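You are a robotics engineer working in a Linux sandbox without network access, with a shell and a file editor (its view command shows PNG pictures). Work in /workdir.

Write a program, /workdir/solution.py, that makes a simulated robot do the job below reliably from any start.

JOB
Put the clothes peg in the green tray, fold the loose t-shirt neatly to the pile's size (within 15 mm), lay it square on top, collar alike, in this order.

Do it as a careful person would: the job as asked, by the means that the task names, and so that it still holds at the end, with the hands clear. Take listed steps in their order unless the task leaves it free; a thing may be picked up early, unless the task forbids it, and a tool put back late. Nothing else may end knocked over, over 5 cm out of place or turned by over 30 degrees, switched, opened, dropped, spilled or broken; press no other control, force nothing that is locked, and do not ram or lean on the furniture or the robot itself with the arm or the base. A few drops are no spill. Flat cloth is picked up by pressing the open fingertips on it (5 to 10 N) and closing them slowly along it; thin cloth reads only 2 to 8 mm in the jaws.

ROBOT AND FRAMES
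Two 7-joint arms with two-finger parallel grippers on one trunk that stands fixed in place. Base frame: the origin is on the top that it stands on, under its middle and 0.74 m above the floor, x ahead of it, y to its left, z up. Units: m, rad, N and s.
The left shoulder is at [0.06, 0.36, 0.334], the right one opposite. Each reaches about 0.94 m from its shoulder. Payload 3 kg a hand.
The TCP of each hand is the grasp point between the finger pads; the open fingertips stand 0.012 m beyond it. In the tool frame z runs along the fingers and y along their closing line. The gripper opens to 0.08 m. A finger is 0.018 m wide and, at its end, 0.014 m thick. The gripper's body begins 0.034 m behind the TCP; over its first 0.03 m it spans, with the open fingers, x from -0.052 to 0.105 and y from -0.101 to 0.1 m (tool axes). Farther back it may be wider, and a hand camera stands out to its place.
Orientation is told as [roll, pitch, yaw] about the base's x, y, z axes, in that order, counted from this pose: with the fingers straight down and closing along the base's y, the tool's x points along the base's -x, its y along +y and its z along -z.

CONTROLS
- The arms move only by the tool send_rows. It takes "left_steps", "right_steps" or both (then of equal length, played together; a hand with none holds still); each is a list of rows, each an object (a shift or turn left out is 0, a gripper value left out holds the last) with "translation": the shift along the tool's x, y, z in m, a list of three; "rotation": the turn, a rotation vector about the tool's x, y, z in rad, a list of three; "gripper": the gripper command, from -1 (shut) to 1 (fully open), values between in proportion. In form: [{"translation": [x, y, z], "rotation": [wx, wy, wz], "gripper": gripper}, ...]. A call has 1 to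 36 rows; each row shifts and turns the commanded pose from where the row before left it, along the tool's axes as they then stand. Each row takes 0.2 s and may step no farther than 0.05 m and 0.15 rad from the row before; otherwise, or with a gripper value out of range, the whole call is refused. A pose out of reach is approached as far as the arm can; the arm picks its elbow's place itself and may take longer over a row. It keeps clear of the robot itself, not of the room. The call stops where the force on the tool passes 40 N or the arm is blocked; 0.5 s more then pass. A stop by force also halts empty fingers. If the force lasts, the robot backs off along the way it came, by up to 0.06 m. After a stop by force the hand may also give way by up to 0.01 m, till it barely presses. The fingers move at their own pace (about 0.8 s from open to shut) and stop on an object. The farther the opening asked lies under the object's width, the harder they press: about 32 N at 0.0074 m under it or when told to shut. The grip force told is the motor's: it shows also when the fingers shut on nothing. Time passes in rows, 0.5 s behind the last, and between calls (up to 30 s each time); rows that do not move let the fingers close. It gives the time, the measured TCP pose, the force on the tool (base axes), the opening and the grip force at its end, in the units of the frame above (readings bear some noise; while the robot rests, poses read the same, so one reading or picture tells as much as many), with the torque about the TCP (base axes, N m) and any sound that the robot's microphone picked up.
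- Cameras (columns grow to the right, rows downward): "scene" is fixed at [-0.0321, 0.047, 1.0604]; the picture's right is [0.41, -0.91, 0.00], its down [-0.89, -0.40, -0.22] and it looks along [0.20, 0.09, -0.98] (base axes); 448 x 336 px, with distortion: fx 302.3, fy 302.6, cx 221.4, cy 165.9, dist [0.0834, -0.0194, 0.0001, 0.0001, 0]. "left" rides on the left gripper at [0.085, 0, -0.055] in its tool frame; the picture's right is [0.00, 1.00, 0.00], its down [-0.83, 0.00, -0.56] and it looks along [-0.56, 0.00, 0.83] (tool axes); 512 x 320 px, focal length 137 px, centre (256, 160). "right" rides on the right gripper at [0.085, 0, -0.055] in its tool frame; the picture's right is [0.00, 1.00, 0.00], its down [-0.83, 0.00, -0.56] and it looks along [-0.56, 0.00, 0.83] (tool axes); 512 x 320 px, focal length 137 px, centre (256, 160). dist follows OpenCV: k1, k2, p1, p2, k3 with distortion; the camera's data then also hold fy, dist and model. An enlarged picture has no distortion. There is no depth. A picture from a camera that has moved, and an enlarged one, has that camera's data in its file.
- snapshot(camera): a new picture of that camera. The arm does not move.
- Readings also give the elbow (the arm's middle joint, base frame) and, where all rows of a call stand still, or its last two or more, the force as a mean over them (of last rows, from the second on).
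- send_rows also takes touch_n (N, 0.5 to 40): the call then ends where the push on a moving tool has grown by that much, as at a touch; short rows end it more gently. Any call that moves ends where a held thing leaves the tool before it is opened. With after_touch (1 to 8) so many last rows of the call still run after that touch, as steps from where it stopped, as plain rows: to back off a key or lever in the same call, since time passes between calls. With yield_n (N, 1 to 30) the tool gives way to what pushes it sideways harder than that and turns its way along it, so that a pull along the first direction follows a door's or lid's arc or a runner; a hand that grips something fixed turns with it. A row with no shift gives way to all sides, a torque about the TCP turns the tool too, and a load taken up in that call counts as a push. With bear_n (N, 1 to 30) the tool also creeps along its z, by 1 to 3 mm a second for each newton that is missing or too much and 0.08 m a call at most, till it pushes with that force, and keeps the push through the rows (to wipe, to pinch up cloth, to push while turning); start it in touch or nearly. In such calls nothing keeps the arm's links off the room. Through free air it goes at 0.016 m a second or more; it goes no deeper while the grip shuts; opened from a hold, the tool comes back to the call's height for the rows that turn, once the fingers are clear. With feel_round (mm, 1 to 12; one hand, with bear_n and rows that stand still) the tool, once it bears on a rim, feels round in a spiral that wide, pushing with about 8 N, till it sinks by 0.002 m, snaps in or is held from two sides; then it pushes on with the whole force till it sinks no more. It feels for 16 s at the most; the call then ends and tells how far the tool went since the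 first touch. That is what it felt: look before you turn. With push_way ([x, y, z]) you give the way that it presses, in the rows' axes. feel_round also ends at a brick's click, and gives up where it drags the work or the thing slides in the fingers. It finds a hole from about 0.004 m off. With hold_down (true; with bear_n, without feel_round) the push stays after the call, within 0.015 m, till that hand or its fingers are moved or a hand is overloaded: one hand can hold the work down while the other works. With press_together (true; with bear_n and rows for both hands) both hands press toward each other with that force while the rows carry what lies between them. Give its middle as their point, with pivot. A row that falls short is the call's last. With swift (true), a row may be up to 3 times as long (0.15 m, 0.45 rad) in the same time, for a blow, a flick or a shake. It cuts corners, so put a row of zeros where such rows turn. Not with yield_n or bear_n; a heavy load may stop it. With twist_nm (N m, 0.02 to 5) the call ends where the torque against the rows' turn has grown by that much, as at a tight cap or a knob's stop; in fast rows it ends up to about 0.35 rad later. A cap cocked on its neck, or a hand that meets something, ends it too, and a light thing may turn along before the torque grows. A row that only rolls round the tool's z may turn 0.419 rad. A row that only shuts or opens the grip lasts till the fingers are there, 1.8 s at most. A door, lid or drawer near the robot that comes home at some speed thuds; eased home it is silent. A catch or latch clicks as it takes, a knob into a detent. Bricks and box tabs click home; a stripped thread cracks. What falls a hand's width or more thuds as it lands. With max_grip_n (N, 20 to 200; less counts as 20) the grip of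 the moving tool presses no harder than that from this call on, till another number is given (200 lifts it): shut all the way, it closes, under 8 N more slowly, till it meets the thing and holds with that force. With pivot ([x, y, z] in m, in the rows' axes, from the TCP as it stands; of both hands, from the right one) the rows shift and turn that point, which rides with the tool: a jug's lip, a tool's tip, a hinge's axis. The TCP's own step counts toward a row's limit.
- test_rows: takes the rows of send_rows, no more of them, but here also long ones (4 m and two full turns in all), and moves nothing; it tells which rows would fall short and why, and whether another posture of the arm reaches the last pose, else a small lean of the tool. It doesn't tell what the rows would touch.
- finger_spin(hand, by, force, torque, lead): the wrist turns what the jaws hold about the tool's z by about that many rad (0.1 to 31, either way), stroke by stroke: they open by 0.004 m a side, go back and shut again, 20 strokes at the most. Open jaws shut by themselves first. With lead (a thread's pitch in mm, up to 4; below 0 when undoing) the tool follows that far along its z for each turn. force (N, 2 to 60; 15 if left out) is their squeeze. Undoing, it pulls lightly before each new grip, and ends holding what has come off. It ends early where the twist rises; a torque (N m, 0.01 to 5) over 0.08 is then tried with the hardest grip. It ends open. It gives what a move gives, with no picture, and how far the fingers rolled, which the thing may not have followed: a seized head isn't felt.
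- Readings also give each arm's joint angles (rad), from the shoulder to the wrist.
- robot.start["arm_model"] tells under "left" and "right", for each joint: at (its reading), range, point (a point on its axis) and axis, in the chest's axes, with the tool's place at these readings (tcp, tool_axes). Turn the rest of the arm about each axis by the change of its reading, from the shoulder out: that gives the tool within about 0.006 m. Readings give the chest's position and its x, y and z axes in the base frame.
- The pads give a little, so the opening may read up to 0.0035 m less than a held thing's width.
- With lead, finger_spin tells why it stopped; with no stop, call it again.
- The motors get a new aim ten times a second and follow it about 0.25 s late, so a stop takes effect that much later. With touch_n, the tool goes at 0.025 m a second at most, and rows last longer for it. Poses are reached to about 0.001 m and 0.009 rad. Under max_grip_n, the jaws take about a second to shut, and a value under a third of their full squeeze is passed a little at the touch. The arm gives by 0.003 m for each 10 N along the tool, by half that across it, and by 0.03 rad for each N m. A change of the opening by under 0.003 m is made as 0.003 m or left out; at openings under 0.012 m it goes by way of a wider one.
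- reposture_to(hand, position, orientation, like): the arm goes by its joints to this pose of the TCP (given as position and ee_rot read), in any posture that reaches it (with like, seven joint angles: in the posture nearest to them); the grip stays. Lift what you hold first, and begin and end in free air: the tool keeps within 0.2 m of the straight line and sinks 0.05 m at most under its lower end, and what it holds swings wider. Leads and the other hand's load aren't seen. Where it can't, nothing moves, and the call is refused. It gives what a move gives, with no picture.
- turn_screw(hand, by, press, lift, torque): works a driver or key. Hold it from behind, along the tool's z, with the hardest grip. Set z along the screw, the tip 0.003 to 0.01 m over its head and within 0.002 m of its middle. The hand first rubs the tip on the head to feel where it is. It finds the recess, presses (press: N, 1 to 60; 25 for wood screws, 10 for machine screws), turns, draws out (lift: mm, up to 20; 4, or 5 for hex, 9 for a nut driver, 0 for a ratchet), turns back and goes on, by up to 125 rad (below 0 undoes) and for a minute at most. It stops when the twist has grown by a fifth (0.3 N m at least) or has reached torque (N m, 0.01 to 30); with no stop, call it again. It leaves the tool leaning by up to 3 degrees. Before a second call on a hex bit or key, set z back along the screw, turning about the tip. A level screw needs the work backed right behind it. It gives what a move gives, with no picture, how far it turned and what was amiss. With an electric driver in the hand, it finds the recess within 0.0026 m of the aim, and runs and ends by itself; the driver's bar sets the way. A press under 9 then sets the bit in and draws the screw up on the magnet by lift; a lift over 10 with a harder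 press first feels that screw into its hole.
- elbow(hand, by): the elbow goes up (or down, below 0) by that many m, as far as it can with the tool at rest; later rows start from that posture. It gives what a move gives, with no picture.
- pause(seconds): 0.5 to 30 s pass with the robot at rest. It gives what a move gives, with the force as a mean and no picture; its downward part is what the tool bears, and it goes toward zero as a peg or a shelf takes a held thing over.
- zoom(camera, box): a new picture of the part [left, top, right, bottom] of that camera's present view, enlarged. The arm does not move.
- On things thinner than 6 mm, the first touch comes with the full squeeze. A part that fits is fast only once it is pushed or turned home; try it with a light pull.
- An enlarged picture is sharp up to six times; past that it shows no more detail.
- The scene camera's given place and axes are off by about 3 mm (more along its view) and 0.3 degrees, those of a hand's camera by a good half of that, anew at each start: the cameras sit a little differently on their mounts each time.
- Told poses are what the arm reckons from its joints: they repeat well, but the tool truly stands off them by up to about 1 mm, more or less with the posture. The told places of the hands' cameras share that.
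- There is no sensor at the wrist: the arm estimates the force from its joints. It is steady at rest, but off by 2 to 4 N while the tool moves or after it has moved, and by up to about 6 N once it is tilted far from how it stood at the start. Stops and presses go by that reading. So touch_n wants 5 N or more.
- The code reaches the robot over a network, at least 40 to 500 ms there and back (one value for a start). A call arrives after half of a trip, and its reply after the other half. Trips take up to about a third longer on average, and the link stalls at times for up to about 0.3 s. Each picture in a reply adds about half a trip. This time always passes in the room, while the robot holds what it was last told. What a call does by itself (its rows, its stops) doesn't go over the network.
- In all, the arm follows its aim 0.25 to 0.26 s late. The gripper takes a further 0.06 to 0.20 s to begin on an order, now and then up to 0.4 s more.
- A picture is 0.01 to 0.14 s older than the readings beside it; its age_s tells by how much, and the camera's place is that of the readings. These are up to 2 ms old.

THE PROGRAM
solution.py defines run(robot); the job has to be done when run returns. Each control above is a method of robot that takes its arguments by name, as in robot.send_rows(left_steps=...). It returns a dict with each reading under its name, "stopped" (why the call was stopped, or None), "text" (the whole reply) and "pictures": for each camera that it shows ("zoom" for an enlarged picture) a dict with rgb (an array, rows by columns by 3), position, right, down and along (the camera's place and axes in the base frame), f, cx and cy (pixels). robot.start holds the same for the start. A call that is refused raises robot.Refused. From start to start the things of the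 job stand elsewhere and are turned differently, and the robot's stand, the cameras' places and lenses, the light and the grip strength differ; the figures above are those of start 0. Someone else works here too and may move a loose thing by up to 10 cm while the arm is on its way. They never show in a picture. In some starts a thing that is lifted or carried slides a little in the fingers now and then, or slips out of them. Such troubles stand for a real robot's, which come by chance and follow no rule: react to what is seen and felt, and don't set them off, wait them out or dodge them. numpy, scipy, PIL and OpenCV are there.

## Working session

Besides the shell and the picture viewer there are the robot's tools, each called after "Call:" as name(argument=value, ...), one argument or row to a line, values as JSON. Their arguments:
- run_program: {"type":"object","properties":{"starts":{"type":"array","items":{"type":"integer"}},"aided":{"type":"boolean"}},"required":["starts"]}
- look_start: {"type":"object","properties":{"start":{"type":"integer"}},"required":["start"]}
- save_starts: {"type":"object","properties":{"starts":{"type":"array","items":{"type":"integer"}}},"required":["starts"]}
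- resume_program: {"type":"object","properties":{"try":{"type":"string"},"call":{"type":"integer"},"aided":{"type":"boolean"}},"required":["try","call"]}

Start 0 reads:
time_s: 0.0
left_position: [0.3531, 0.4924, 0.362]
left_ee_rot: [0.0, 0.0, 0.0]
left_force: [0.0, 0.0, 0.0]
left_wrist_torque: [0.0, 0.0, 0.0]
left_gripper_width: 0.08
left_grasp_force: 0.0
left_joint angles: [-0.403, -0.754, -0.017, 2.669, -0.012, 1.227, -0.412]
left_elbow: [-0.084, 0.2998, 0.621]
right_position: [0.5543, 0.0776, 0.2799]
right_ee_rot: [0.0, 0.0, 0.0]
right_force: [0.0, 0.0, 0.0]
right_wrist_torque: [0.0, 0.0, 0.0]
right_gripper_width: 0.08
right_grasp_force: 0.1
right_joint angles: [0.658, 0.386, 0.077, 1.681, -0.031, 1.077, 0.744]
right_elbow: [0.2101, -0.236, 0.596]
chest position: [0.0001, -0.0, 0.334]
chest axes: [[1.0, 0.0, 0.0], [0.0, 1.0, 0.0], [0.0, 0.0, 1.0]]
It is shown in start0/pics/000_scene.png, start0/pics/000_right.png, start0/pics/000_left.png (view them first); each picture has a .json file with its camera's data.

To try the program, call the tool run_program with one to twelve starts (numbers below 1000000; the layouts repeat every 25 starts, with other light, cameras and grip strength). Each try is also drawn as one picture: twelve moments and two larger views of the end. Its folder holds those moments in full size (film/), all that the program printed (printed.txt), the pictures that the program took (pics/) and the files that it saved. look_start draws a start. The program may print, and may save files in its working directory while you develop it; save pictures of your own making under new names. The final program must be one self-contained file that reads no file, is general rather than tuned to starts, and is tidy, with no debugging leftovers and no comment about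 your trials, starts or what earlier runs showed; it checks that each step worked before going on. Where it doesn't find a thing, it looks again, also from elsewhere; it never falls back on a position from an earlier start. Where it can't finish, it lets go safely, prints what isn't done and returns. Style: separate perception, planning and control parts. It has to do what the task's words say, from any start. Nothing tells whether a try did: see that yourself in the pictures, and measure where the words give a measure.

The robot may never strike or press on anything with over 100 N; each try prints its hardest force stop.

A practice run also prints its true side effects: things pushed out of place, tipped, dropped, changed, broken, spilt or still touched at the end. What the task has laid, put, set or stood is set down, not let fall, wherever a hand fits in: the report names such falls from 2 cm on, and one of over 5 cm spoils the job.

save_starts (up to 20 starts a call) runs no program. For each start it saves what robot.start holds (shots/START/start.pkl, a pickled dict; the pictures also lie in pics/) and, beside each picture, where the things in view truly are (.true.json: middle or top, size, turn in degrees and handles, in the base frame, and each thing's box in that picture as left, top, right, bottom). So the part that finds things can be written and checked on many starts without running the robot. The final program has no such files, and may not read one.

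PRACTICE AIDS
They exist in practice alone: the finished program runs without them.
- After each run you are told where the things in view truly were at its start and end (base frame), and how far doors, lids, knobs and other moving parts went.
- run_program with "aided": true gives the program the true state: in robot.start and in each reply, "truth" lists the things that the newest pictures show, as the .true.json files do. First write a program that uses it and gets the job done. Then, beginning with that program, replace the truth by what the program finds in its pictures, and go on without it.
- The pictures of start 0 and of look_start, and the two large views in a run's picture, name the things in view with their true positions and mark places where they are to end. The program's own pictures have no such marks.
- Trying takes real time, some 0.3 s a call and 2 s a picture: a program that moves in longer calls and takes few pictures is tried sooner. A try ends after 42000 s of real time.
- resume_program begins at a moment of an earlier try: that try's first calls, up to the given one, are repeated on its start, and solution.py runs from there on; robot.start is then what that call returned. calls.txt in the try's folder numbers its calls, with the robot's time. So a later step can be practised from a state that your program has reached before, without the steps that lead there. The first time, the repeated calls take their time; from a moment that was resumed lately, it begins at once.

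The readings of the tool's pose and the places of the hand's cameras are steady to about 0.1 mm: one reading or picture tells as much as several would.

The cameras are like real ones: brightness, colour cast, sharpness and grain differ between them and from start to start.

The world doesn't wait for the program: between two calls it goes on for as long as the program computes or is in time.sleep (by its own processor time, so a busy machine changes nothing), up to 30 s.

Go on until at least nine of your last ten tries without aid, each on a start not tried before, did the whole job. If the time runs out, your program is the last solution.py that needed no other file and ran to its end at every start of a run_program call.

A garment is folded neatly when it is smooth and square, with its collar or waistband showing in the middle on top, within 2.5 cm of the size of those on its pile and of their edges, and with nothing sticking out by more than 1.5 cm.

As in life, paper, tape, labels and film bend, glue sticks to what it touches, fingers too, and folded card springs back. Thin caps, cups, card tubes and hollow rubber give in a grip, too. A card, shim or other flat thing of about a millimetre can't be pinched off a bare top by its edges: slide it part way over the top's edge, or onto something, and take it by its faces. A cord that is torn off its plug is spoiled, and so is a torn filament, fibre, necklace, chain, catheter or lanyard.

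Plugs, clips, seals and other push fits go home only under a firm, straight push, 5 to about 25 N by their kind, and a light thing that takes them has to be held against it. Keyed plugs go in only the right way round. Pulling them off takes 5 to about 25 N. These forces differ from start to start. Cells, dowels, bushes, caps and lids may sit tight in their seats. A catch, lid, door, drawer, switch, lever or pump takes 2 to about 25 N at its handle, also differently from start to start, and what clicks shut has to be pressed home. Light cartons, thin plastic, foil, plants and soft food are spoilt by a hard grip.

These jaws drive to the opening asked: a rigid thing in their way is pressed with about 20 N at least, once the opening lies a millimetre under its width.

```bash
cd /workdir; ls -laR . | head -50; cat start0/pics/*.json; nproc; free -g; python3 -V; python3 -c "import cv2, scipy, numpy; print(cv2.__version__, scipy.__version__, numpy.__version__)"
```

```text
.:
total 16
drwxr-xr-x  4 agent agent 4096 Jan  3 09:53 .
drwxr-xr-x 22 root  root  4096 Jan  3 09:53 ..
drwxr-xr-x  2 agent agent 4096 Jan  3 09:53 pics
drwxr-xr-x  3 agent agent 4096 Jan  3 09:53 start0

./pics:
total 8
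drwxr-xr-x 2 agent agent 4096 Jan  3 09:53 .
drwxr-xr-x 4 agent agent 4096 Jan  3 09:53 ..

./start0:
total 12
drwxr-xr-x 3 agent agent 4096 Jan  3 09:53 .
drwxr-xr-x 4 agent agent 4096 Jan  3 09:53 ..
drwxr-xr-x 2 agent agent 4096 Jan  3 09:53 pics

./start0/pics:
total 692
drwxr-xr-x 2 agent agent   4096 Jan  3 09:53 .
drwxr-xr-x 3 agent agent   4096 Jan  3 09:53 ..
-rw-r--r-- 1 agent agent    192 Jan  1  1970 000_left.json
-rw-r--r-- 1 agent agent 261815 Jan  1  1970 000_left.png
-rw-r--r-- 1 agent agent    191 Jan  1  1970 000_right.json
-rw-r--r-- 1 agent agent 218952 Jan  1  1970 000_right.png
-rw-r--r-- 1 agent agent    275 Jan  1  1970 000_scene.json
-rw-r--r-- 1 agent agent 201822 Jan  1  1970 000_scene.png
{"position": [0.2667, 0.4927, 0.417], "right": [-0.0, 1.0, 0.0002], "down": [0.8264, -0.0001, 0.5632], "along": [0.5632, 0.0003, -0.8264], "f": 137.0, "cx": 256.0, "cy": 160.0, "age_s": 0.029}{"position": [0.4696, 0.0781, 0.334], "right": [-0.0004, 1.0, 0.0004], "down": [0.8269, 0.0, 0.5624], "along": [0.5624, 0.0006, -0.8269], "f": 137.0, "cx": 256.0, "cy": 160.0, "age_s": 0.045}{"position": [-0.0321, 0.047, 1.0604], "right": [0.4076, -0.9131, 0.0], "down": [-0.8914, -0.398, -0.2167], "along": [0.1979, 0.0883, -0.9762], "f": 302.3, "cx": 221.4, "cy": 165.9, "fy": 302.6, "dist": [0.0834, -0.0194, 0.0001, 0.0001, 0], "model": "radial", "age_s": 0.052}2
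               total        used        free      shared  buff/cache   available
Mem:               3           0           3           0           0           3
Swap:              0           0           0
Python 3.13.15
4.12.0 1.16.1 2.3.5
```

View /workdir/start0/pics/000_scene.png

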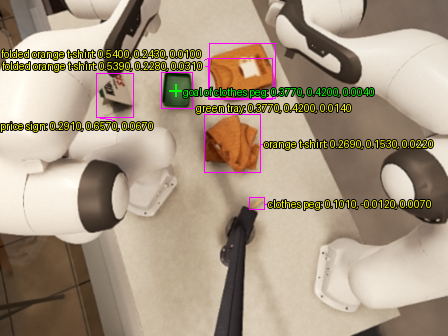

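View /workdir/start0/pics/000_right.png

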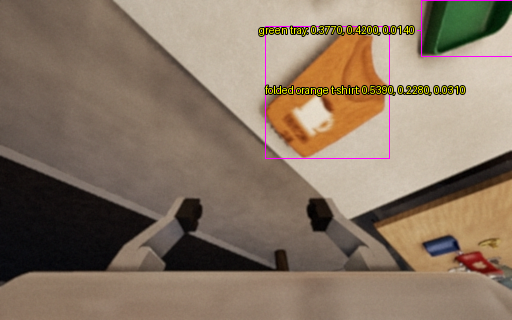

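View /workdir/start0/pics/000_left.png

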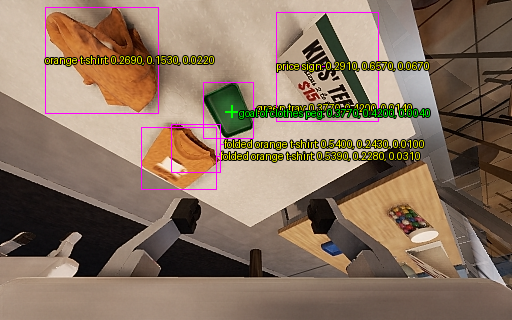

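Call:
save_starts(
  starts=[0,1,2,3,4,5,6,7,8,9,10,11,12,13,14],
)

```text
shots/0: start.pkl, pics/000_scene.true.json, pics/000_right.true.json, pics/000_left.true.json
shots/1: start.pkl, pics/000_scene.true.json, pics/000_right.true.json, pics/000_left.true.json
shots/2: start.pkl, pics/000_scene.true.json, pics/000_right.true.json, pics/000_left.true.json
shots/3: start.pkl, pics/000_scene.true.json, pics/000_right.true.json, pics/000_left.true.json
shots/4: start.pkl, pics/000_scene.true.json, pics/000_right.true.json, pics/000_left.true.json
shots/5: start.pkl, pics/000_scene.true.json, pics/000_right.true.json, pics/000_left.true.json
shots/6: start.pkl, pics/000_scene.true.json, pics/000_right.true.json, pics/000_left.true.json
shots/7: start.pkl, pics/000_scene.true.json, pics/000_right.true.json, pics/000_left.true.json
shots/8: start.pkl, pics/000_scene.true.json, pics/000_right.true.json, pics/000_left.true.json
shots/9: start.pkl, pics/000_scene.true.json, pics/000_right.true.json, pics/000_left.true.json
shots/10: start.pkl, pics/000_scene.true.json, pics/000_right.true.json, pics/000_left.true.json
shots/11: start.pkl, pics/000_scene.true.json, pics/000_right.true.json, pics/000_left.true.json
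shots/12: start.pkl, pics/000_scene.true.json, pics/000_right.true.json, pics/000_left.true.json
shots/13: start.pkl, pics/000_scene.true.json, pics/000_right.true.json, pics/000_left.true.json
shots/14: start.pkl, pics/000_scene.true.json, pics/000_right.true.json, pics/000_left.true.json
```

Call:
look_start(
  start=1,
)

```text
time_s: 0.0
left_position: [0.6012, -0.0177, 0.2678]
left_ee_rot: [0.0, 0.0, 0.0]
left_force: [0.0, 0.0, 0.0]
left_wrist_torque: [0.0, 0.0, 0.0]
left_gripper_width: 0.08
left_grasp_force: 0.0
left_joint angles: [0.607, 0.394, 0.003, 1.696, -0.002, 1.051, 0.609]
left_elbow: [0.2219, 0.2468, 0.5939]
right_position: [0.417, -0.5261, 0.3283]
right_ee_rot: [0.0, 0.0, 0.0]
right_force: [0.0, 0.0, 0.0]
right_wrist_torque: [0.0, 0.0, 0.0]
right_gripper_width: 0.08
right_grasp_force: 0.1
right_joint angles: [-0.435, -0.468, -0.002, 2.555, 0.0, 1.054, -0.435]
right_elbow: [-0.0031, -0.331, 0.653]
chest position: [0.0002, 0.0001, 0.334]
chest axes: [[1.0, -0.0002, 0.0], [0.0002, 1.0, 0.0], [0.0, 0.0, 1.0]]
pictures: runs/002_start1/pics/000_scene.png, runs/002_start1/pics/000_right.png, runs/002_start1/pics/000_left.png
```

```bash
cd /workdir; ls shots/0 shots/0/pics; cat shots/0/pics/000_scene.true.json; echo; python3 -c "
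import pickle
d=pickle.load(open('shots/0/start.pkl','rb'))
for k,v in d.items():
    if k=='pictures':
        for c,p in v.items(): print(c,{a:(b if a!='rgb' else b.shape) for a,b in p.items()})
    else: print(k,':',v)
"
```

```text
shots/0:
pics
start.pkl

shots/0/pics:
000_left.json
000_left.png
000_left.true.json
000_right.json
000_right.png
000_right.true.json
000_scene.json
000_scene.png
000_scene.true.json
{"time_s": 0.0, "things": [{"name": "clothes peg", "centre": [0.101, -0.012, 0.007], "size": [0.074, 0.011, 0.017], "yaw": -30.0, "tilt": 2, "foot_top_z": [-0.002, 0.017], "box": [249, 197, 264, 209]}, {"name": "green tray", "top": [0.377, 0.42, 0.004], "size": [0.084, 0.114], "yaw": 111.0}, {"name": "orange t-shirt", "centre": [0.269, 0.153, 0.022], "corners": [[0.221, 0.034, 0.005], [0.356, 0.083, 0.015], [0.336, 0.22, 0.017], [0.174, 0.21, 0.011]], "top_z": 0.065, "own_corners": [[0.32, 0.132, 0.003], [0.262, 0.152, 0.002], [0.292, 0.219, 0.001], [0.214, 0.043, 0.002]], "lies_open": 0.22, "neck": [0.212, 0.163, 0.002], "box": [204, 114, 260, 172]}, {"name": "folded orange t-shirt", "centre": [0.539, 0.228, 0.031], "size": [0.189, 0.229, 0.021], "yaw": 42.0, "tilt": 0, "foot_top_z": [0.021, 0.042], "box": [209, 43, 275, 98]}, {"name": "folded orange t-shirt", "centre": [0.54, 0.243, 0.01], "size": [0.189, 0.229, 0.021], "yaw": 39.0, "tilt": 0, "foot_top_z": [-0.002, 0.022], "box": [208, 58, 272, 99]}, {"name": "green tray", "centre": [0.377, 0.42, 0.014], "size": [0.13, 0.1, 0.028], "yaw": 21.0, "tilt": 0, "foot_top_z": [0.0, 0.028], "box": [161, 72, 192, 108]}, {"name": "price sign", "centre": [0.291, 0.657, 0.067], "size": [0.21, 0.117, 0.134], "yaw": 45.0, "tilt": 0, "foot_top_z": [0.0, 0.134], "box": [96, 73, 133, 117]}]}
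stopped : None
text : time_s: 0.0
left_position: [0.3531, 0.4924, 0.362]
left_ee_rot: [0.0, 0.0, 0.0]
left_force: [0.0, 0.0, 0.0]
left_wrist_torque: [0.0, 0.0, 0.0]
left_gripper_width: 0.08
left_grasp_force: 0.0
left_joint angles: [-0.403, -0.754, -0.017, 2.669, -0.012, 1.227, -0.412]
left_elbow: [-0.084, 0.2998, 0.621]
right_position: [0.5543, 0.0776, 0.2799]
right_ee_rot: [0.0, 0.0, 0.0]
right_force: [0.0, 0.0, 0.0]
right_wrist_torque: [0.0, 0.0, 0.0]
right_gripper_width: 0.08
right_grasp_force: 0.1
right_joint angles: [0.658, 0.386, 0.077, 1.681, -0.031, 1.077, 0.744]
right_elbow: [0.2101, -0.236, 0.596]
chest position: [0.0001, -0.0, 0.334]
chest axes: [[1.0, 0.0, 0.0], [0.0, 1.0, 0.0], [0.0, 0.0, 1.0]]
time_s : 0.0
left_position : [0.3531, 0.4924, 0.362]
left_ee_rot : [0.0, 0.0, 0.0]
left_force : [0.0, 0.0, 0.0]
left_wrist_torque : [0.0, 0.0, 0.0]
left_gripper_width : 0.08
left_grasp_force : 0.0
left_joint angles : [-0.403, -0.754, -0.017, 2.669, -0.012, 1.227, -0.412]
left_elbow : [-0.084, 0.2998, 0.621]
right_position : [0.5543, 0.0776, 0.2799]
right_ee_rot : [0.0, 0.0, 0.0]
right_force : [0.0, 0.0, 0.0]
right_wrist_torque : [0.0, 0.0, 0.0]
right_gripper_width : 0.08
right_grasp_force : 0.1
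right_joint angles : [0.658, 0.386, 0.077, 1.681, -0.031, 1.077, 0.744]
right_elbow : [0.2101, -0.236, 0.596]
chest position : [0.0001, -0.0, 0.334]
chest axes : [[1.0, 0.0, 0.0], [0.0, 1.0, 0.0], [0.0, 0.0, 1.0]]
scene {'position': array([-0.0321,  0.047 ,  1.0604]), 'right': array([ 0.4076, -0.9131,  0.    ]), 'down': array([-0.8914, -0.398 , -0.2167]), 'along': array([ 0.1979,  0.0883, -0.9762]), 'f': 302.3, 'cx': 221.4, 'cy': 165.9, 'fy': 302.6, 'dist': array([ 0.0834, -0.0194,  0.0001,  0.0001,  0.    ]), 'model': 'radial', 'age_s': 0.052, 'rgb': (336, 448, 3)}
right {'position': array([0.4696, 0.0781, 0.334 ]), 'right': array([-4.e-04,  1.e+00,  4.e-04]), 'down': array([0.8269, 0.    , 0.5624]), 'along': array([ 5.624e-01,  6.000e-04, -8.269e-01]), 'f': 137.0, 'cx': 256.0, 'cy': 160.0, 'age_s': 0.045, 'rgb': (320, 512, 3)}
left {'position': array([0.2667, 0.4927, 0.417 ]), 'right': array([-0.e+00,  1.e+00,  2.e-04]), 'down': array([ 8.264e-01, -1.000e-04,  5.632e-01]), 'along': array([ 5.632e-01,  3.000e-04, -8.264e-01]), 'f': 137.0, 'cx': 256.0, 'cy': 160.0, 'age_s': 0.029, 'rgb': (320, 512, 3)}
arm_model : {'left': {'at': [-0.40317, -0.75328, -0.01798, 2.66826, -0.01309, 1.22627, -0.4119], 'range': [[-2.86234, 2.86234], [-1.72788, 1.72788], [-2.86234, 2.86234], [0.10472, 3.03687], [-2.86234, 2.86234], [-0.57596, 3.12414], [-3.64774, 2.07694]], 'point': [[0.06, 0.36, 0.0], [0.06, 0.36, 0.0], [-0.1388, 0.2752, 0.2305], [-0.0841, 0.3002, 0.287], [0.2722, 0.457, 0.235], [0.2722, 0.457, 0.235], [0.3529, 0.4923, 0.1281]], 'axis': [[0.0, 0.0, -1.0], [-0.3924, 0.9198, 0.0], [0.6292, 0.2684, -0.7294], [-0.4044, 0.9145, -0.0123], [-0.8626, -0.3769, 0.3374], [-0.4004, 0.9163, -0.0001], [-0.0003, 0.0, 1.0]], 'slides': [False, False, False, False, False, False, False], 'tcp':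 [0.3529, 0.4923, 0.0281], 'tool_axes': [[-1.0, -0.0001, -0.0003], [-0.0001, 1.0, 0.0], [0.0003, 0.0, -1.0]]}, 'right': {'at': [0.65834, 0.38502, 0.07645, 1.6804, -0.03176, 1.07757, 0.74421], 'range': [[-2.86234, 2.86234], [-1.72788, 1.72788], [-2.86234, 2.86234], [0.10472, 3.03687], [-2.86234, 2.86234], [-0.57596, 3.12414], [-3.64774, 2.07694]], 'point': [[0.06, -0.36, 0.0], [0.06, -0.36, 0.0], [0.1539, -0.2874, 0.2929], [0.2103, -0.2358, 0.262], [0.4896, 0.0179, 0.1527], [0.4896, 0.0179, 0.1527], [0.5542, 0.0776, 0.0457]], 'axis': [[0.0, 0.0, 1.0], [-0.6118, 0.791, 0.0], [0.2971, 0.2298, 0.9268], [-0.666, 0.7454, 0.0287], [0.6476, 0.5969, -0.4736], [-0.6774, 0.7356, 0.0007], [-0.0006, 0.0004, -1.0]], 'slides': [False, False, False, False, False, False, False], 'tcp': [0.5542, 0.0776, -0.0543], 'tool_axes': [[-1.0, -0.0001, 0.0006], [-0.0001, 1.0, 0.0004], [-0.0006, 0.0004, -1.0]]}}
```

Call:
save_starts(
  starts=[15,16,17,18,19,20,21,22,23,24],
)

```text
shots/15: start.pkl, pics/000_scene.true.json, pics/000_right.true.json, pics/000_left.true.json
shots/16: start.pkl, pics/000_scene.true.json, pics/000_right.true.json, pics/000_left.true.json
shots/17: start.pkl, pics/000_scene.true.json, pics/000_right.true.json, pics/000_left.true.json
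shots/18: start.pkl, pics/000_scene.true.json, pics/000_right.true.json, pics/000_left.true.json
shots/19: start.pkl, pics/000_scene.true.json, pics/000_right.true.json, pics/000_left.true.json
shots/20: start.pkl, pics/000_scene.true.json, pics/000_right.true.json, pics/000_left.true.json
shots/21: start.pkl, pics/000_scene.true.json, pics/000_right.true.json, pics/000_left.true.json
shots/22: start.pkl, pics/000_scene.true.json, pics/000_right.true.json, pics/000_left.true.json
shots/23: start.pkl, pics/000_scene.true.json, pics/000_right.true.json, pics/000_left.true.json
shots/24: start.pkl, pics/000_scene.true.json, pics/000_right.true.json, pics/000_left.true.json
```

```bash
cd /workdir; mkdir -p dev; cat > dev/mont.py <<'E'
import pickle, numpy as np, cv2, json
ims=[]
for s in range(25):
    d=pickle.load(open(f'shots/{s}/start.pkl','rb'))
    im=d['pictures']['scene']['rgb'][:,:,::-1].copy()
    cv2.putText(im,str(s),(5,20),0,0.7,(0,255,255),2)
    ims.append(im)
    t=json.load(open(f'shots/{s}/pics/000_scene.true.json'))
    p=d['pictures']['scene']
    print(s,'cam',p['position'],'L',d['left_position'],'R',d['right_position'])
    for th in t['things']:
        if 'top' in th: continue
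        print('   ',th['name'],th.get('centre'),th.get('size'),th.get('yaw'),th.get('lies_open'),th.get('top_z'))
for k in range(0,25,9):
    g=ims[k:k+9]; g+= [np.zeros_like(ims[0])]*(9-len(g))
    cv2.imwrite(f'dev/m{k}.png',np.vstack([np.hstack(g[i:i+3]) for i in (0,3,6)]))
E
python3 dev/mont.py
```

```text
0 cam [-0.0321  0.047   1.0604] L [0.3531, 0.4924, 0.362] R [0.5543, 0.0776, 0.2799]
    clothes peg [0.101, -0.012, 0.007] [0.074, 0.011, 0.017] -30.0 None None
    orange t-shirt [0.269, 0.153, 0.022] None None 0.22 0.065
    folded orange t-shirt [0.539, 0.228, 0.031] [0.189, 0.229, 0.021] 42.0 None None
    folded orange t-shirt [0.54, 0.243, 0.01] [0.189, 0.229, 0.021] 39.0 None None
    green tray [0.377, 0.42, 0.014] [0.13, 0.1, 0.028] 21.0 None None
    price sign [0.291, 0.657, 0.067] [0.21, 0.117, 0.134] 45.0 None None
1 cam [0.3519 0.0661 1.0825] L [0.6012, -0.0177, 0.2678] R [0.417, -0.5261, 0.3283]
    clothes peg [0.279, 0.037, 0.007] [0.074, 0.011, 0.017] 170.0 None None
    orange t-shirt [0.323, -0.285, 0.022] None None 0.22 0.065
    folded orange t-shirt [0.447, -0.589, 0.031] [0.189, 0.229, 0.021] -27.0 None None
    folded orange t-shirt [0.457, -0.58, 0.01] [0.189, 0.229, 0.021] -30.0 None None
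    green tray [0.538, -0.342, 0.014] [0.13, 0.1, 0.028] -41.0 None None
    price sign [0.798, -0.291, 0.067] [0.21, 0.117, 0.134] -45.0 None None
2 cam [0.3084 0.095  1.1285] L [0.359, 0.4996, 0.2671] R [0.6761, 0.003, 0.261]
    clothes peg [0.127, 0.128, 0.007] [0.074, 0.011, 0.017] 110.0 None None
    orange t-shirt [0.304, 0.225, 0.022] None None 0.22 0.065
    green tray [0.515, 0.532, 0.014] [0.13, 0.1, 0.028] 12.0 None None
    price sign [0.362, 0.727, 0.067] [0.21, 0.117, 0.134] 45.0 None None
    folded orange t-shirt [0.592, 0.246, 0.031] [0.189, 0.229, 0.021] 46.0 None None
    folded orange t-shirt [0.589, 0.258, 0.01] [0.189, 0.229, 0.021] 44.0 None None
3 cam [0.5559 0.0346 1.0866] L [0.4179, 0.5175, 0.3626] R [0.5809, 0.0421, 0.3022]
    clothes peg [0.148, -0.014, 0.007] [0.074, 0.011, 0.017] -112.0 None None
    orange t-shirt [0.225, 0.105, 0.022] None None 0.22 0.065
    folded orange t-shirt [0.569, 0.266, 0.031] [0.189, 0.229, 0.021] 36.0 None None
    price sign [0.291, 0.657, 0.067] [0.21, 0.117, 0.134] 45.0 None None
    folded orange t-shirt [0.573, 0.283, 0.01] [0.189, 0.229, 0.021] 33.0 None None
    green tray [0.335, 0.396, 0.014] [0.13, 0.1, 0.028] 51.0 None None
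4 cam [ 0.4237 -0.1189  1.0644] L [0.5786, -0.0947, 0.2806] R [0.356, -0.3982, 0.3031]
    clothes peg [0.284, -0.054, 0.007] [0.074, 0.011, 0.017] -136.0 None None
    orange t-shirt [0.289, -0.348, 0.022] None None 0.22 0.065
    folded orange t-shirt [0.495, -0.619, 0.031] [0.189, 0.229, 0.021] -49.0 None None
    green tray [0.638, -0.353, 0.014] [0.13, 0.1, 0.028] -71.0 None None
    folded orange t-shirt [0.51, -0.621, 0.01] [0.189, 0.229, 0.021] -51.0 None None
    price sign [0.833, -0.326, 0.067] [0.21, 0.117, 0.134] -45.0 None None
5 cam [0.0863 0.1917 1.093 ] L [0.3006, 0.4437, 0.342] R [0.5138, 0.0694, 0.2891]
    clothes peg [0.226, -0.018, 0.007] [0.074, 0.011, 0.017] -17.0 None None
    orange t-shirt [0.403, 0.226, 0.022] None None 0.22 0.065
    folded orange t-shirt [0.473, 0.506, 0.031] [0.189, 0.229, 0.021] 91.0 None None
    folded orange t-shirt [0.462, 0.514, 0.01] [0.189, 0.229, 0.021] 88.0 None None
    green tray [0.161, 0.589, 0.014] [0.13, 0.1, 0.028] 91.0 None None
6 cam [ 0.2966 -0.0087  1.1011] L [0.3852, 0.4105, 0.2784] R [0.6314, 0.065, 0.3086]
    clothes peg [0.134, -0.011, 0.007] [0.074, 0.011, 0.017] -15.0 None None
    orange t-shirt [0.265, 0.078, 0.022] None None 0.22 0.065
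    green tray [0.353, 0.462, 0.014] [0.13, 0.1, 0.028] 31.0 None None
    folded orange t-shirt [0.467, 0.229, 0.031] [0.189, 0.229, 0.021] 48.0 None None
    folded orange t-shirt [0.462, 0.242, 0.01] [0.189, 0.229, 0.021] 46.0 None None
    price sign [0.291, 0.657, 0.067] [0.21, 0.117, 0.134] 45.0 None None
7 cam [ 0.3739 -0.096   1.0879] L [0.4601, 0.4892, 0.3044] R [0.5896, 0.014, 0.3303]
    clothes peg [0.126, 0.016, 0.007] [0.074, 0.011, 0.017] 80.0 None None
    orange t-shirt [0.339, 0.224, 0.022] None None 0.22 0.065
    green tray [0.338, 0.506, 0.014] [0.13, 0.1, 0.028] 42.0 None None
    price sign [0.362, 0.727, 0.067] [0.21, 0.117, 0.134] 45.0 None None
    folded orange t-shirt [0.67, 0.357, 0.031] [0.189, 0.229, 0.021] 39.0 None None
    folded orange t-shirt [0.674, 0.374, 0.01] [0.189, 0.229, 0.021] 37.0 None None
8 cam [0.4671 0.1683 1.0815] L [0.4185, 0.5281, 0.3625] R [0.5942, 0.0052, 0.3184]
    clothes peg [0.093, 0.199, 0.007] [0.074, 0.011, 0.017] -95.0 None None
    orange t-shirt [0.373, 0.206, 0.022] None None 0.22 0.065
    green tray [0.373, 0.457, 0.014] [0.13, 0.1, 0.028] 76.0 None None
    price sign [0.362, 0.727, 0.067] [0.21, 0.117, 0.134] 45.0 None None
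    folded orange t-shirt [0.656, 0.36, 0.031] [0.189, 0.229, 0.021] 60.0 None None
9 cam [ 0.3513 -0.0648  1.1386] L [0.3629, 0.4707, 0.3486] R [0.578, 0.0215, 0.3143]
    clothes peg [0.12, -0.003, 0.007] [0.074, 0.011, 0.017] -87.0 None None
    orange t-shirt [0.361, 0.198, 0.022] None None 0.22 0.065
    green tray [0.407, 0.563, 0.014] [0.13, 0.1, 0.028] 67.0 None None
    price sign [0.362, 0.727, 0.067] [0.21, 0.117, 0.134] 45.0 None None
    folded orange t-shirt [0.6, 0.351, 0.031] [0.189, 0.229, 0.021] 57.0 None None
    folded orange t-shirt [0.59, 0.36, 0.01] [0.189, 0.229, 0.021] 54.0 None None
10 cam [0.5414 0.1141 1.0435] L [0.439, 0.481, 0.3607] R [0.565, 0.0036, 0.3515]
    clothes peg [0.134, 0.109, 0.007] [0.074, 0.011, 0.017] -106.0 None None
    orange t-shirt [0.401, 0.164, 0.022] None None 0.22 0.065
    green tray [0.366, 0.447, 0.014] [0.13, 0.1, 0.028] 63.0 None None
    price sign [0.362, 0.727, 0.067] [0.21, 0.117, 0.134] 45.0 None None
    folded orange t-shirt [0.655, 0.346, 0.031] [0.189, 0.229, 0.021] 35.0 None None
    folded orange t-shirt [0.659, 0.362, 0.01] [0.189, 0.229, 0.021] 32.0 None None
11 cam [-0.059  -0.1254  1.0602] L [0.3229, 0.4968, 0.3237] R [0.5872, 0.0851, 0.2841]
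    clothes peg [0.094, -0.028, 0.007] [0.074, 0.011, 0.017] -164.0 None None
    orange t-shirt [0.356, 0.217, 0.022] None None 0.22 0.065
    folded orange t-shirt [0.581, 0.274, 0.031] [0.189, 0.229, 0.021] 41.0 None None
    green tray [0.405, 0.494, 0.014] [0.13, 0.1, 0.028] 25.0 None None
    folded orange t-shirt [0.583, 0.289, 0.01] [0.189, 0.229, 0.021] 39.0 None None
    price sign [0.362, 0.727, 0.067] [0.21, 0.117, 0.134] 45.0 None None
12 cam [0.129  0.0354 1.1048] L [0.4531, 0.4957, 0.3129] R [0.5573, 0.0547, 0.3588]
    clothes peg [0.126, 0.004, 0.007] [0.074, 0.011, 0.017] -87.0 None None
    orange t-shirt [0.236, 0.111, 0.022] None None 0.22 0.065
    green tray [0.411, 0.49, 0.014] [0.13, 0.1, 0.028] 79.0 None None
    price sign [0.291, 0.657, 0.067] [0.21, 0.117, 0.134] 45.0 None None
    folded orange t-shirt [0.54, 0.268, 0.031] [0.189, 0.229, 0.021] 59.0 None None
    folded orange t-shirt [0.53, 0.276, 0.01] [0.189, 0.229, 0.021] 56.0 None None
13 cam [0.2146 0.059  1.0967] L [0.3934, 0.5686, 0.3587] R [0.4778, 0.0842, 0.2687]
    clothes peg [0.12, 0.08, 0.007] [0.074, 0.011, 0.017] -98.0 None None
    orange t-shirt [0.35, 0.151, 0.022] None None 0.22 0.065
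    green tray [0.399, 0.535, 0.014] [0.13, 0.1, 0.028] 76.0 None None
    price sign [0.362, 0.727, 0.067] [0.21, 0.117, 0.134] 45.0 None None
    folded orange t-shirt [0.661, 0.374, 0.031] [0.189, 0.229, 0.021] 66.0 None None
    folded orange t-shirt [0.653, 0.384, 0.01] [0.189, 0.229, 0.021] 63.0 None None
14 cam [-0.0528  0.0429  0.9979] L [0.341, 0.4956, 0.2664] R [0.4849, 0.0126, 0.2957]
    clothes peg [0.128, 0.138, 0.007] [0.074, 0.011, 0.017] 176.0 None None
    orange t-shirt [0.34, 0.232, 0.022] None None 0.22 0.065
    green tray [0.35, 0.49, 0.014] [0.13, 0.1, 0.028] 42.0 None None
    price sign [0.362, 0.727, 0.067] [0.21, 0.117, 0.134] 45.0 None None
    folded orange t-shirt [0.666, 0.378, 0.031] [0.189, 0.229, 0.021] 61.0 None None
    folded orange t-shirt [0.656, 0.387, 0.01] [0.189, 0.229, 0.021] 59.0 None None
15 cam [ 0.101  -0.0047  1.0312] L [0.5946, -0.0595, 0.3214] R [0.43, -0.4912, 0.2821]
    clothes peg [0.102, -0.216, 0.007] [0.074, 0.011, 0.017] 77.0 None None
    orange t-shirt [0.329, -0.349, 0.022] None None 0.22 0.065
    folded orange t-shirt [0.446, -0.625, 0.031] [0.189, 0.229, 0.021] -40.0 None None
    folded orange t-shirt [0.458, -0.618, 0.01] [0.189, 0.229, 0.021] -42.0 None None
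    green tray [0.606, -0.293, 0.014] [0.13, 0.1, 0.028] -41.0 None None
16 cam [0.5803 0.0959 1.0682] L [0.3863, 0.5327, 0.3527] R [0.5271, 0.0186, 0.3125]
    clothes peg [0.126, 0.032, 0.007] [0.074, 0.011, 0.017] 113.0 None None
    orange t-shirt [0.379, 0.208, 0.022] None None 0.22 0.065
    green tray [0.393, 0.509, 0.014] [0.13, 0.1, 0.028] 40.0 None None
    price sign [0.362, 0.727, 0.067] [0.21, 0.117, 0.134] 45.0 None None
    folded orange t-shirt [0.608, 0.354, 0.031] [0.189, 0.229, 0.021] 28.0 None None
    folded orange t-shirt [0.61, 0.365, 0.01] [0.189, 0.229, 0.021] 25.0 None None
17 cam [0.4915 0.3513 1.0627] L [0.3422, 0.5106, 0.2782] R [0.4835, 0.0362, 0.296]
    clothes peg [0.107, -0.031, 0.007] [0.074, 0.011, 0.017] 49.0 None None
    orange t-shirt [0.3, 0.244, 0.022] None None 0.22 0.065
    green tray [0.36, 0.513, 0.014] [0.13, 0.1, 0.028] 41.0 None None
    price sign [0.362, 0.727, 0.067] [0.21, 0.117, 0.134] 45.0 None None
    folded orange t-shirt [0.582, 0.318, 0.031] [0.189, 0.229, 0.021] 58.0 None None
    folded orange t-shirt [0.572, 0.327, 0.01] [0.189, 0.229, 0.021] 55.0 None None
18 cam [0.6305 0.2251 1.0735] L [0.3674, 0.5625, 0.266] R [0.6443, 0.0444, 0.2861]
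    clothes peg [0.108, 0.188, 0.007] [0.074, 0.011, 0.017] -19.0 None None
    orange t-shirt [0.375, 0.156, 0.022] None None 0.21 0.065
    green tray [0.438, 0.564, 0.014] [0.13, 0.1, 0.028] 27.0 None None
    price sign [0.362, 0.727, 0.067] [0.21, 0.117, 0.134] 45.0 None None
    folded orange t-shirt [0.594, 0.336, 0.031] [0.189, 0.229, 0.021] 25.0 None None
    folded orange t-shirt [0.595, 0.346, 0.01] [0.189, 0.229, 0.021] 22.0 None None
19 cam [ 0.2085 -0.043   1.0196] L [0.4306, 0.4714, 0.3619] R [0.5371, 0.0562, 0.2561]
    clothes peg [0.123, 0.193, 0.007] [0.074, 0.011, 0.017] -162.0 None None
    orange t-shirt [0.397, 0.191, 0.022] None None 0.22 0.065
    green tray [0.367, 0.478, 0.014] [0.13, 0.1, 0.028] 76.0 None None
    folded orange t-shirt [0.656, 0.364, 0.031] [0.189, 0.229, 0.021] 64.0 None None
    price sign [0.362, 0.727, 0.067] [0.21, 0.117, 0.134] 45.0 None None
    folded orange t-shirt [0.647, 0.374, 0.01] [0.189, 0.229, 0.021] 61.0 None None
20 cam [ 0.182  -0.0263  1.127 ] L [0.4311, 0.5214, 0.3514] R [0.5488, 0.1098, 0.2949]
    clothes peg [0.127, -0.091, 0.007] [0.074, 0.011, 0.017] -62.0 None None
    orange t-shirt [0.24, 0.086, 0.022] None None 0.22 0.065
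    folded orange t-shirt [0.536, 0.256, 0.031] [0.189, 0.229, 0.021] 36.0 None None
    folded orange t-shirt [0.54, 0.273, 0.01] [0.189, 0.229, 0.021] 33.0 None None
    green tray [0.394, 0.479, 0.014] [0.13, 0.1, 0.028] 53.0 None None
    price sign [0.291, 0.657, 0.067] [0.21, 0.117, 0.134] 45.0 None None
21 cam [ 0.5855 -0.3556  1.0571] L [0.5604, -0.094, 0.281] R [0.3819, -0.5525, 0.2809]
    clothes peg [0.188, -0.034, 0.007] [0.074, 0.011, 0.017] 89.0 None None
    orange t-shirt [0.36, -0.34, 0.022] None None 0.22 0.065
    folded orange t-shirt [0.475, -0.605, 0.031] [0.189, 0.229, 0.021] -59.0 None None
    folded orange t-shirt [0.488, -0.608, 0.01] [0.189, 0.229, 0.021] -61.0 None None
    green tray [0.656, -0.362, 0.014] [0.13, 0.1, 0.028] -59.0 None None
    price sign [0.833, -0.326, 0.067] [0.21, 0.117, 0.134] -45.0 None None
22 cam [ 0.2418 -0.1836  1.0412] L [0.4664, 0.5, 0.3624] R [0.5578, 0.0466, 0.3499]
    clothes peg [0.13, 0.09, 0.007] [0.074, 0.011, 0.017] 160.0 None None
    orange t-shirt [0.367, 0.159, 0.022] None None 0.22 0.065
    green tray [0.398, 0.443, 0.014] [0.13, 0.1, 0.028] 29.0 None None
    price sign [0.362, 0.727, 0.067] [0.21, 0.117, 0.134] 45.0 None None
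    folded orange t-shirt [0.659, 0.335, 0.031] [0.189, 0.229, 0.021] 54.0 None None
    folded orange t-shirt [0.65, 0.345, 0.01] [0.189, 0.229, 0.021] 51.0 None None
23 cam [ 0.3849 -0.1975  1.0548] L [0.506, -0.0914, 0.3166] R [0.3446, -0.4054, 0.3385]
    clothes peg [0.176, 0.011, 0.007] [0.074, 0.011, 0.017] 108.0 None None
    orange t-shirt [0.264, -0.181, 0.022] None None 0.22 0.065
    folded orange t-shirt [0.318, -0.427, 0.031] [0.189, 0.229, 0.021] -46.0 None None
    folded orange t-shirt [0.333, -0.426, 0.01] [0.189, 0.229, 0.021] -49.0 None None
    price sign [0.727, -0.22, 0.067] [0.21, 0.117, 0.134] -45.0 None None
    green tray [0.518, -0.311, 0.014] [0.13, 0.1, 0.028] -54.0 None None
24 cam [-0.0115 -0.0903  1.0069] L [0.5981, -0.0321, 0.3224] R [0.4351, -0.4118, 0.319]
    clothes peg [0.206, 0.084, 0.007] [0.074, 0.011, 0.017] -26.0 None None
    orange t-shirt [0.16, -0.132, 0.022] None None 0.22 0.065
    price sign [0.657, -0.15, 0.067] [0.21, 0.117, 0.134] -45.0 None None
    folded orange t-shirt [0.283, -0.438, 0.031] [0.189, 0.229, 0.021] -47.0 None None
    folded orange t-shirt [0.297, -0.439, 0.01] [0.189, 0.229, 0.021] -50.0 None None
    green tray [0.418, -0.244, 0.014] [0.13, 0.1, 0.028] -47.0 None None
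```

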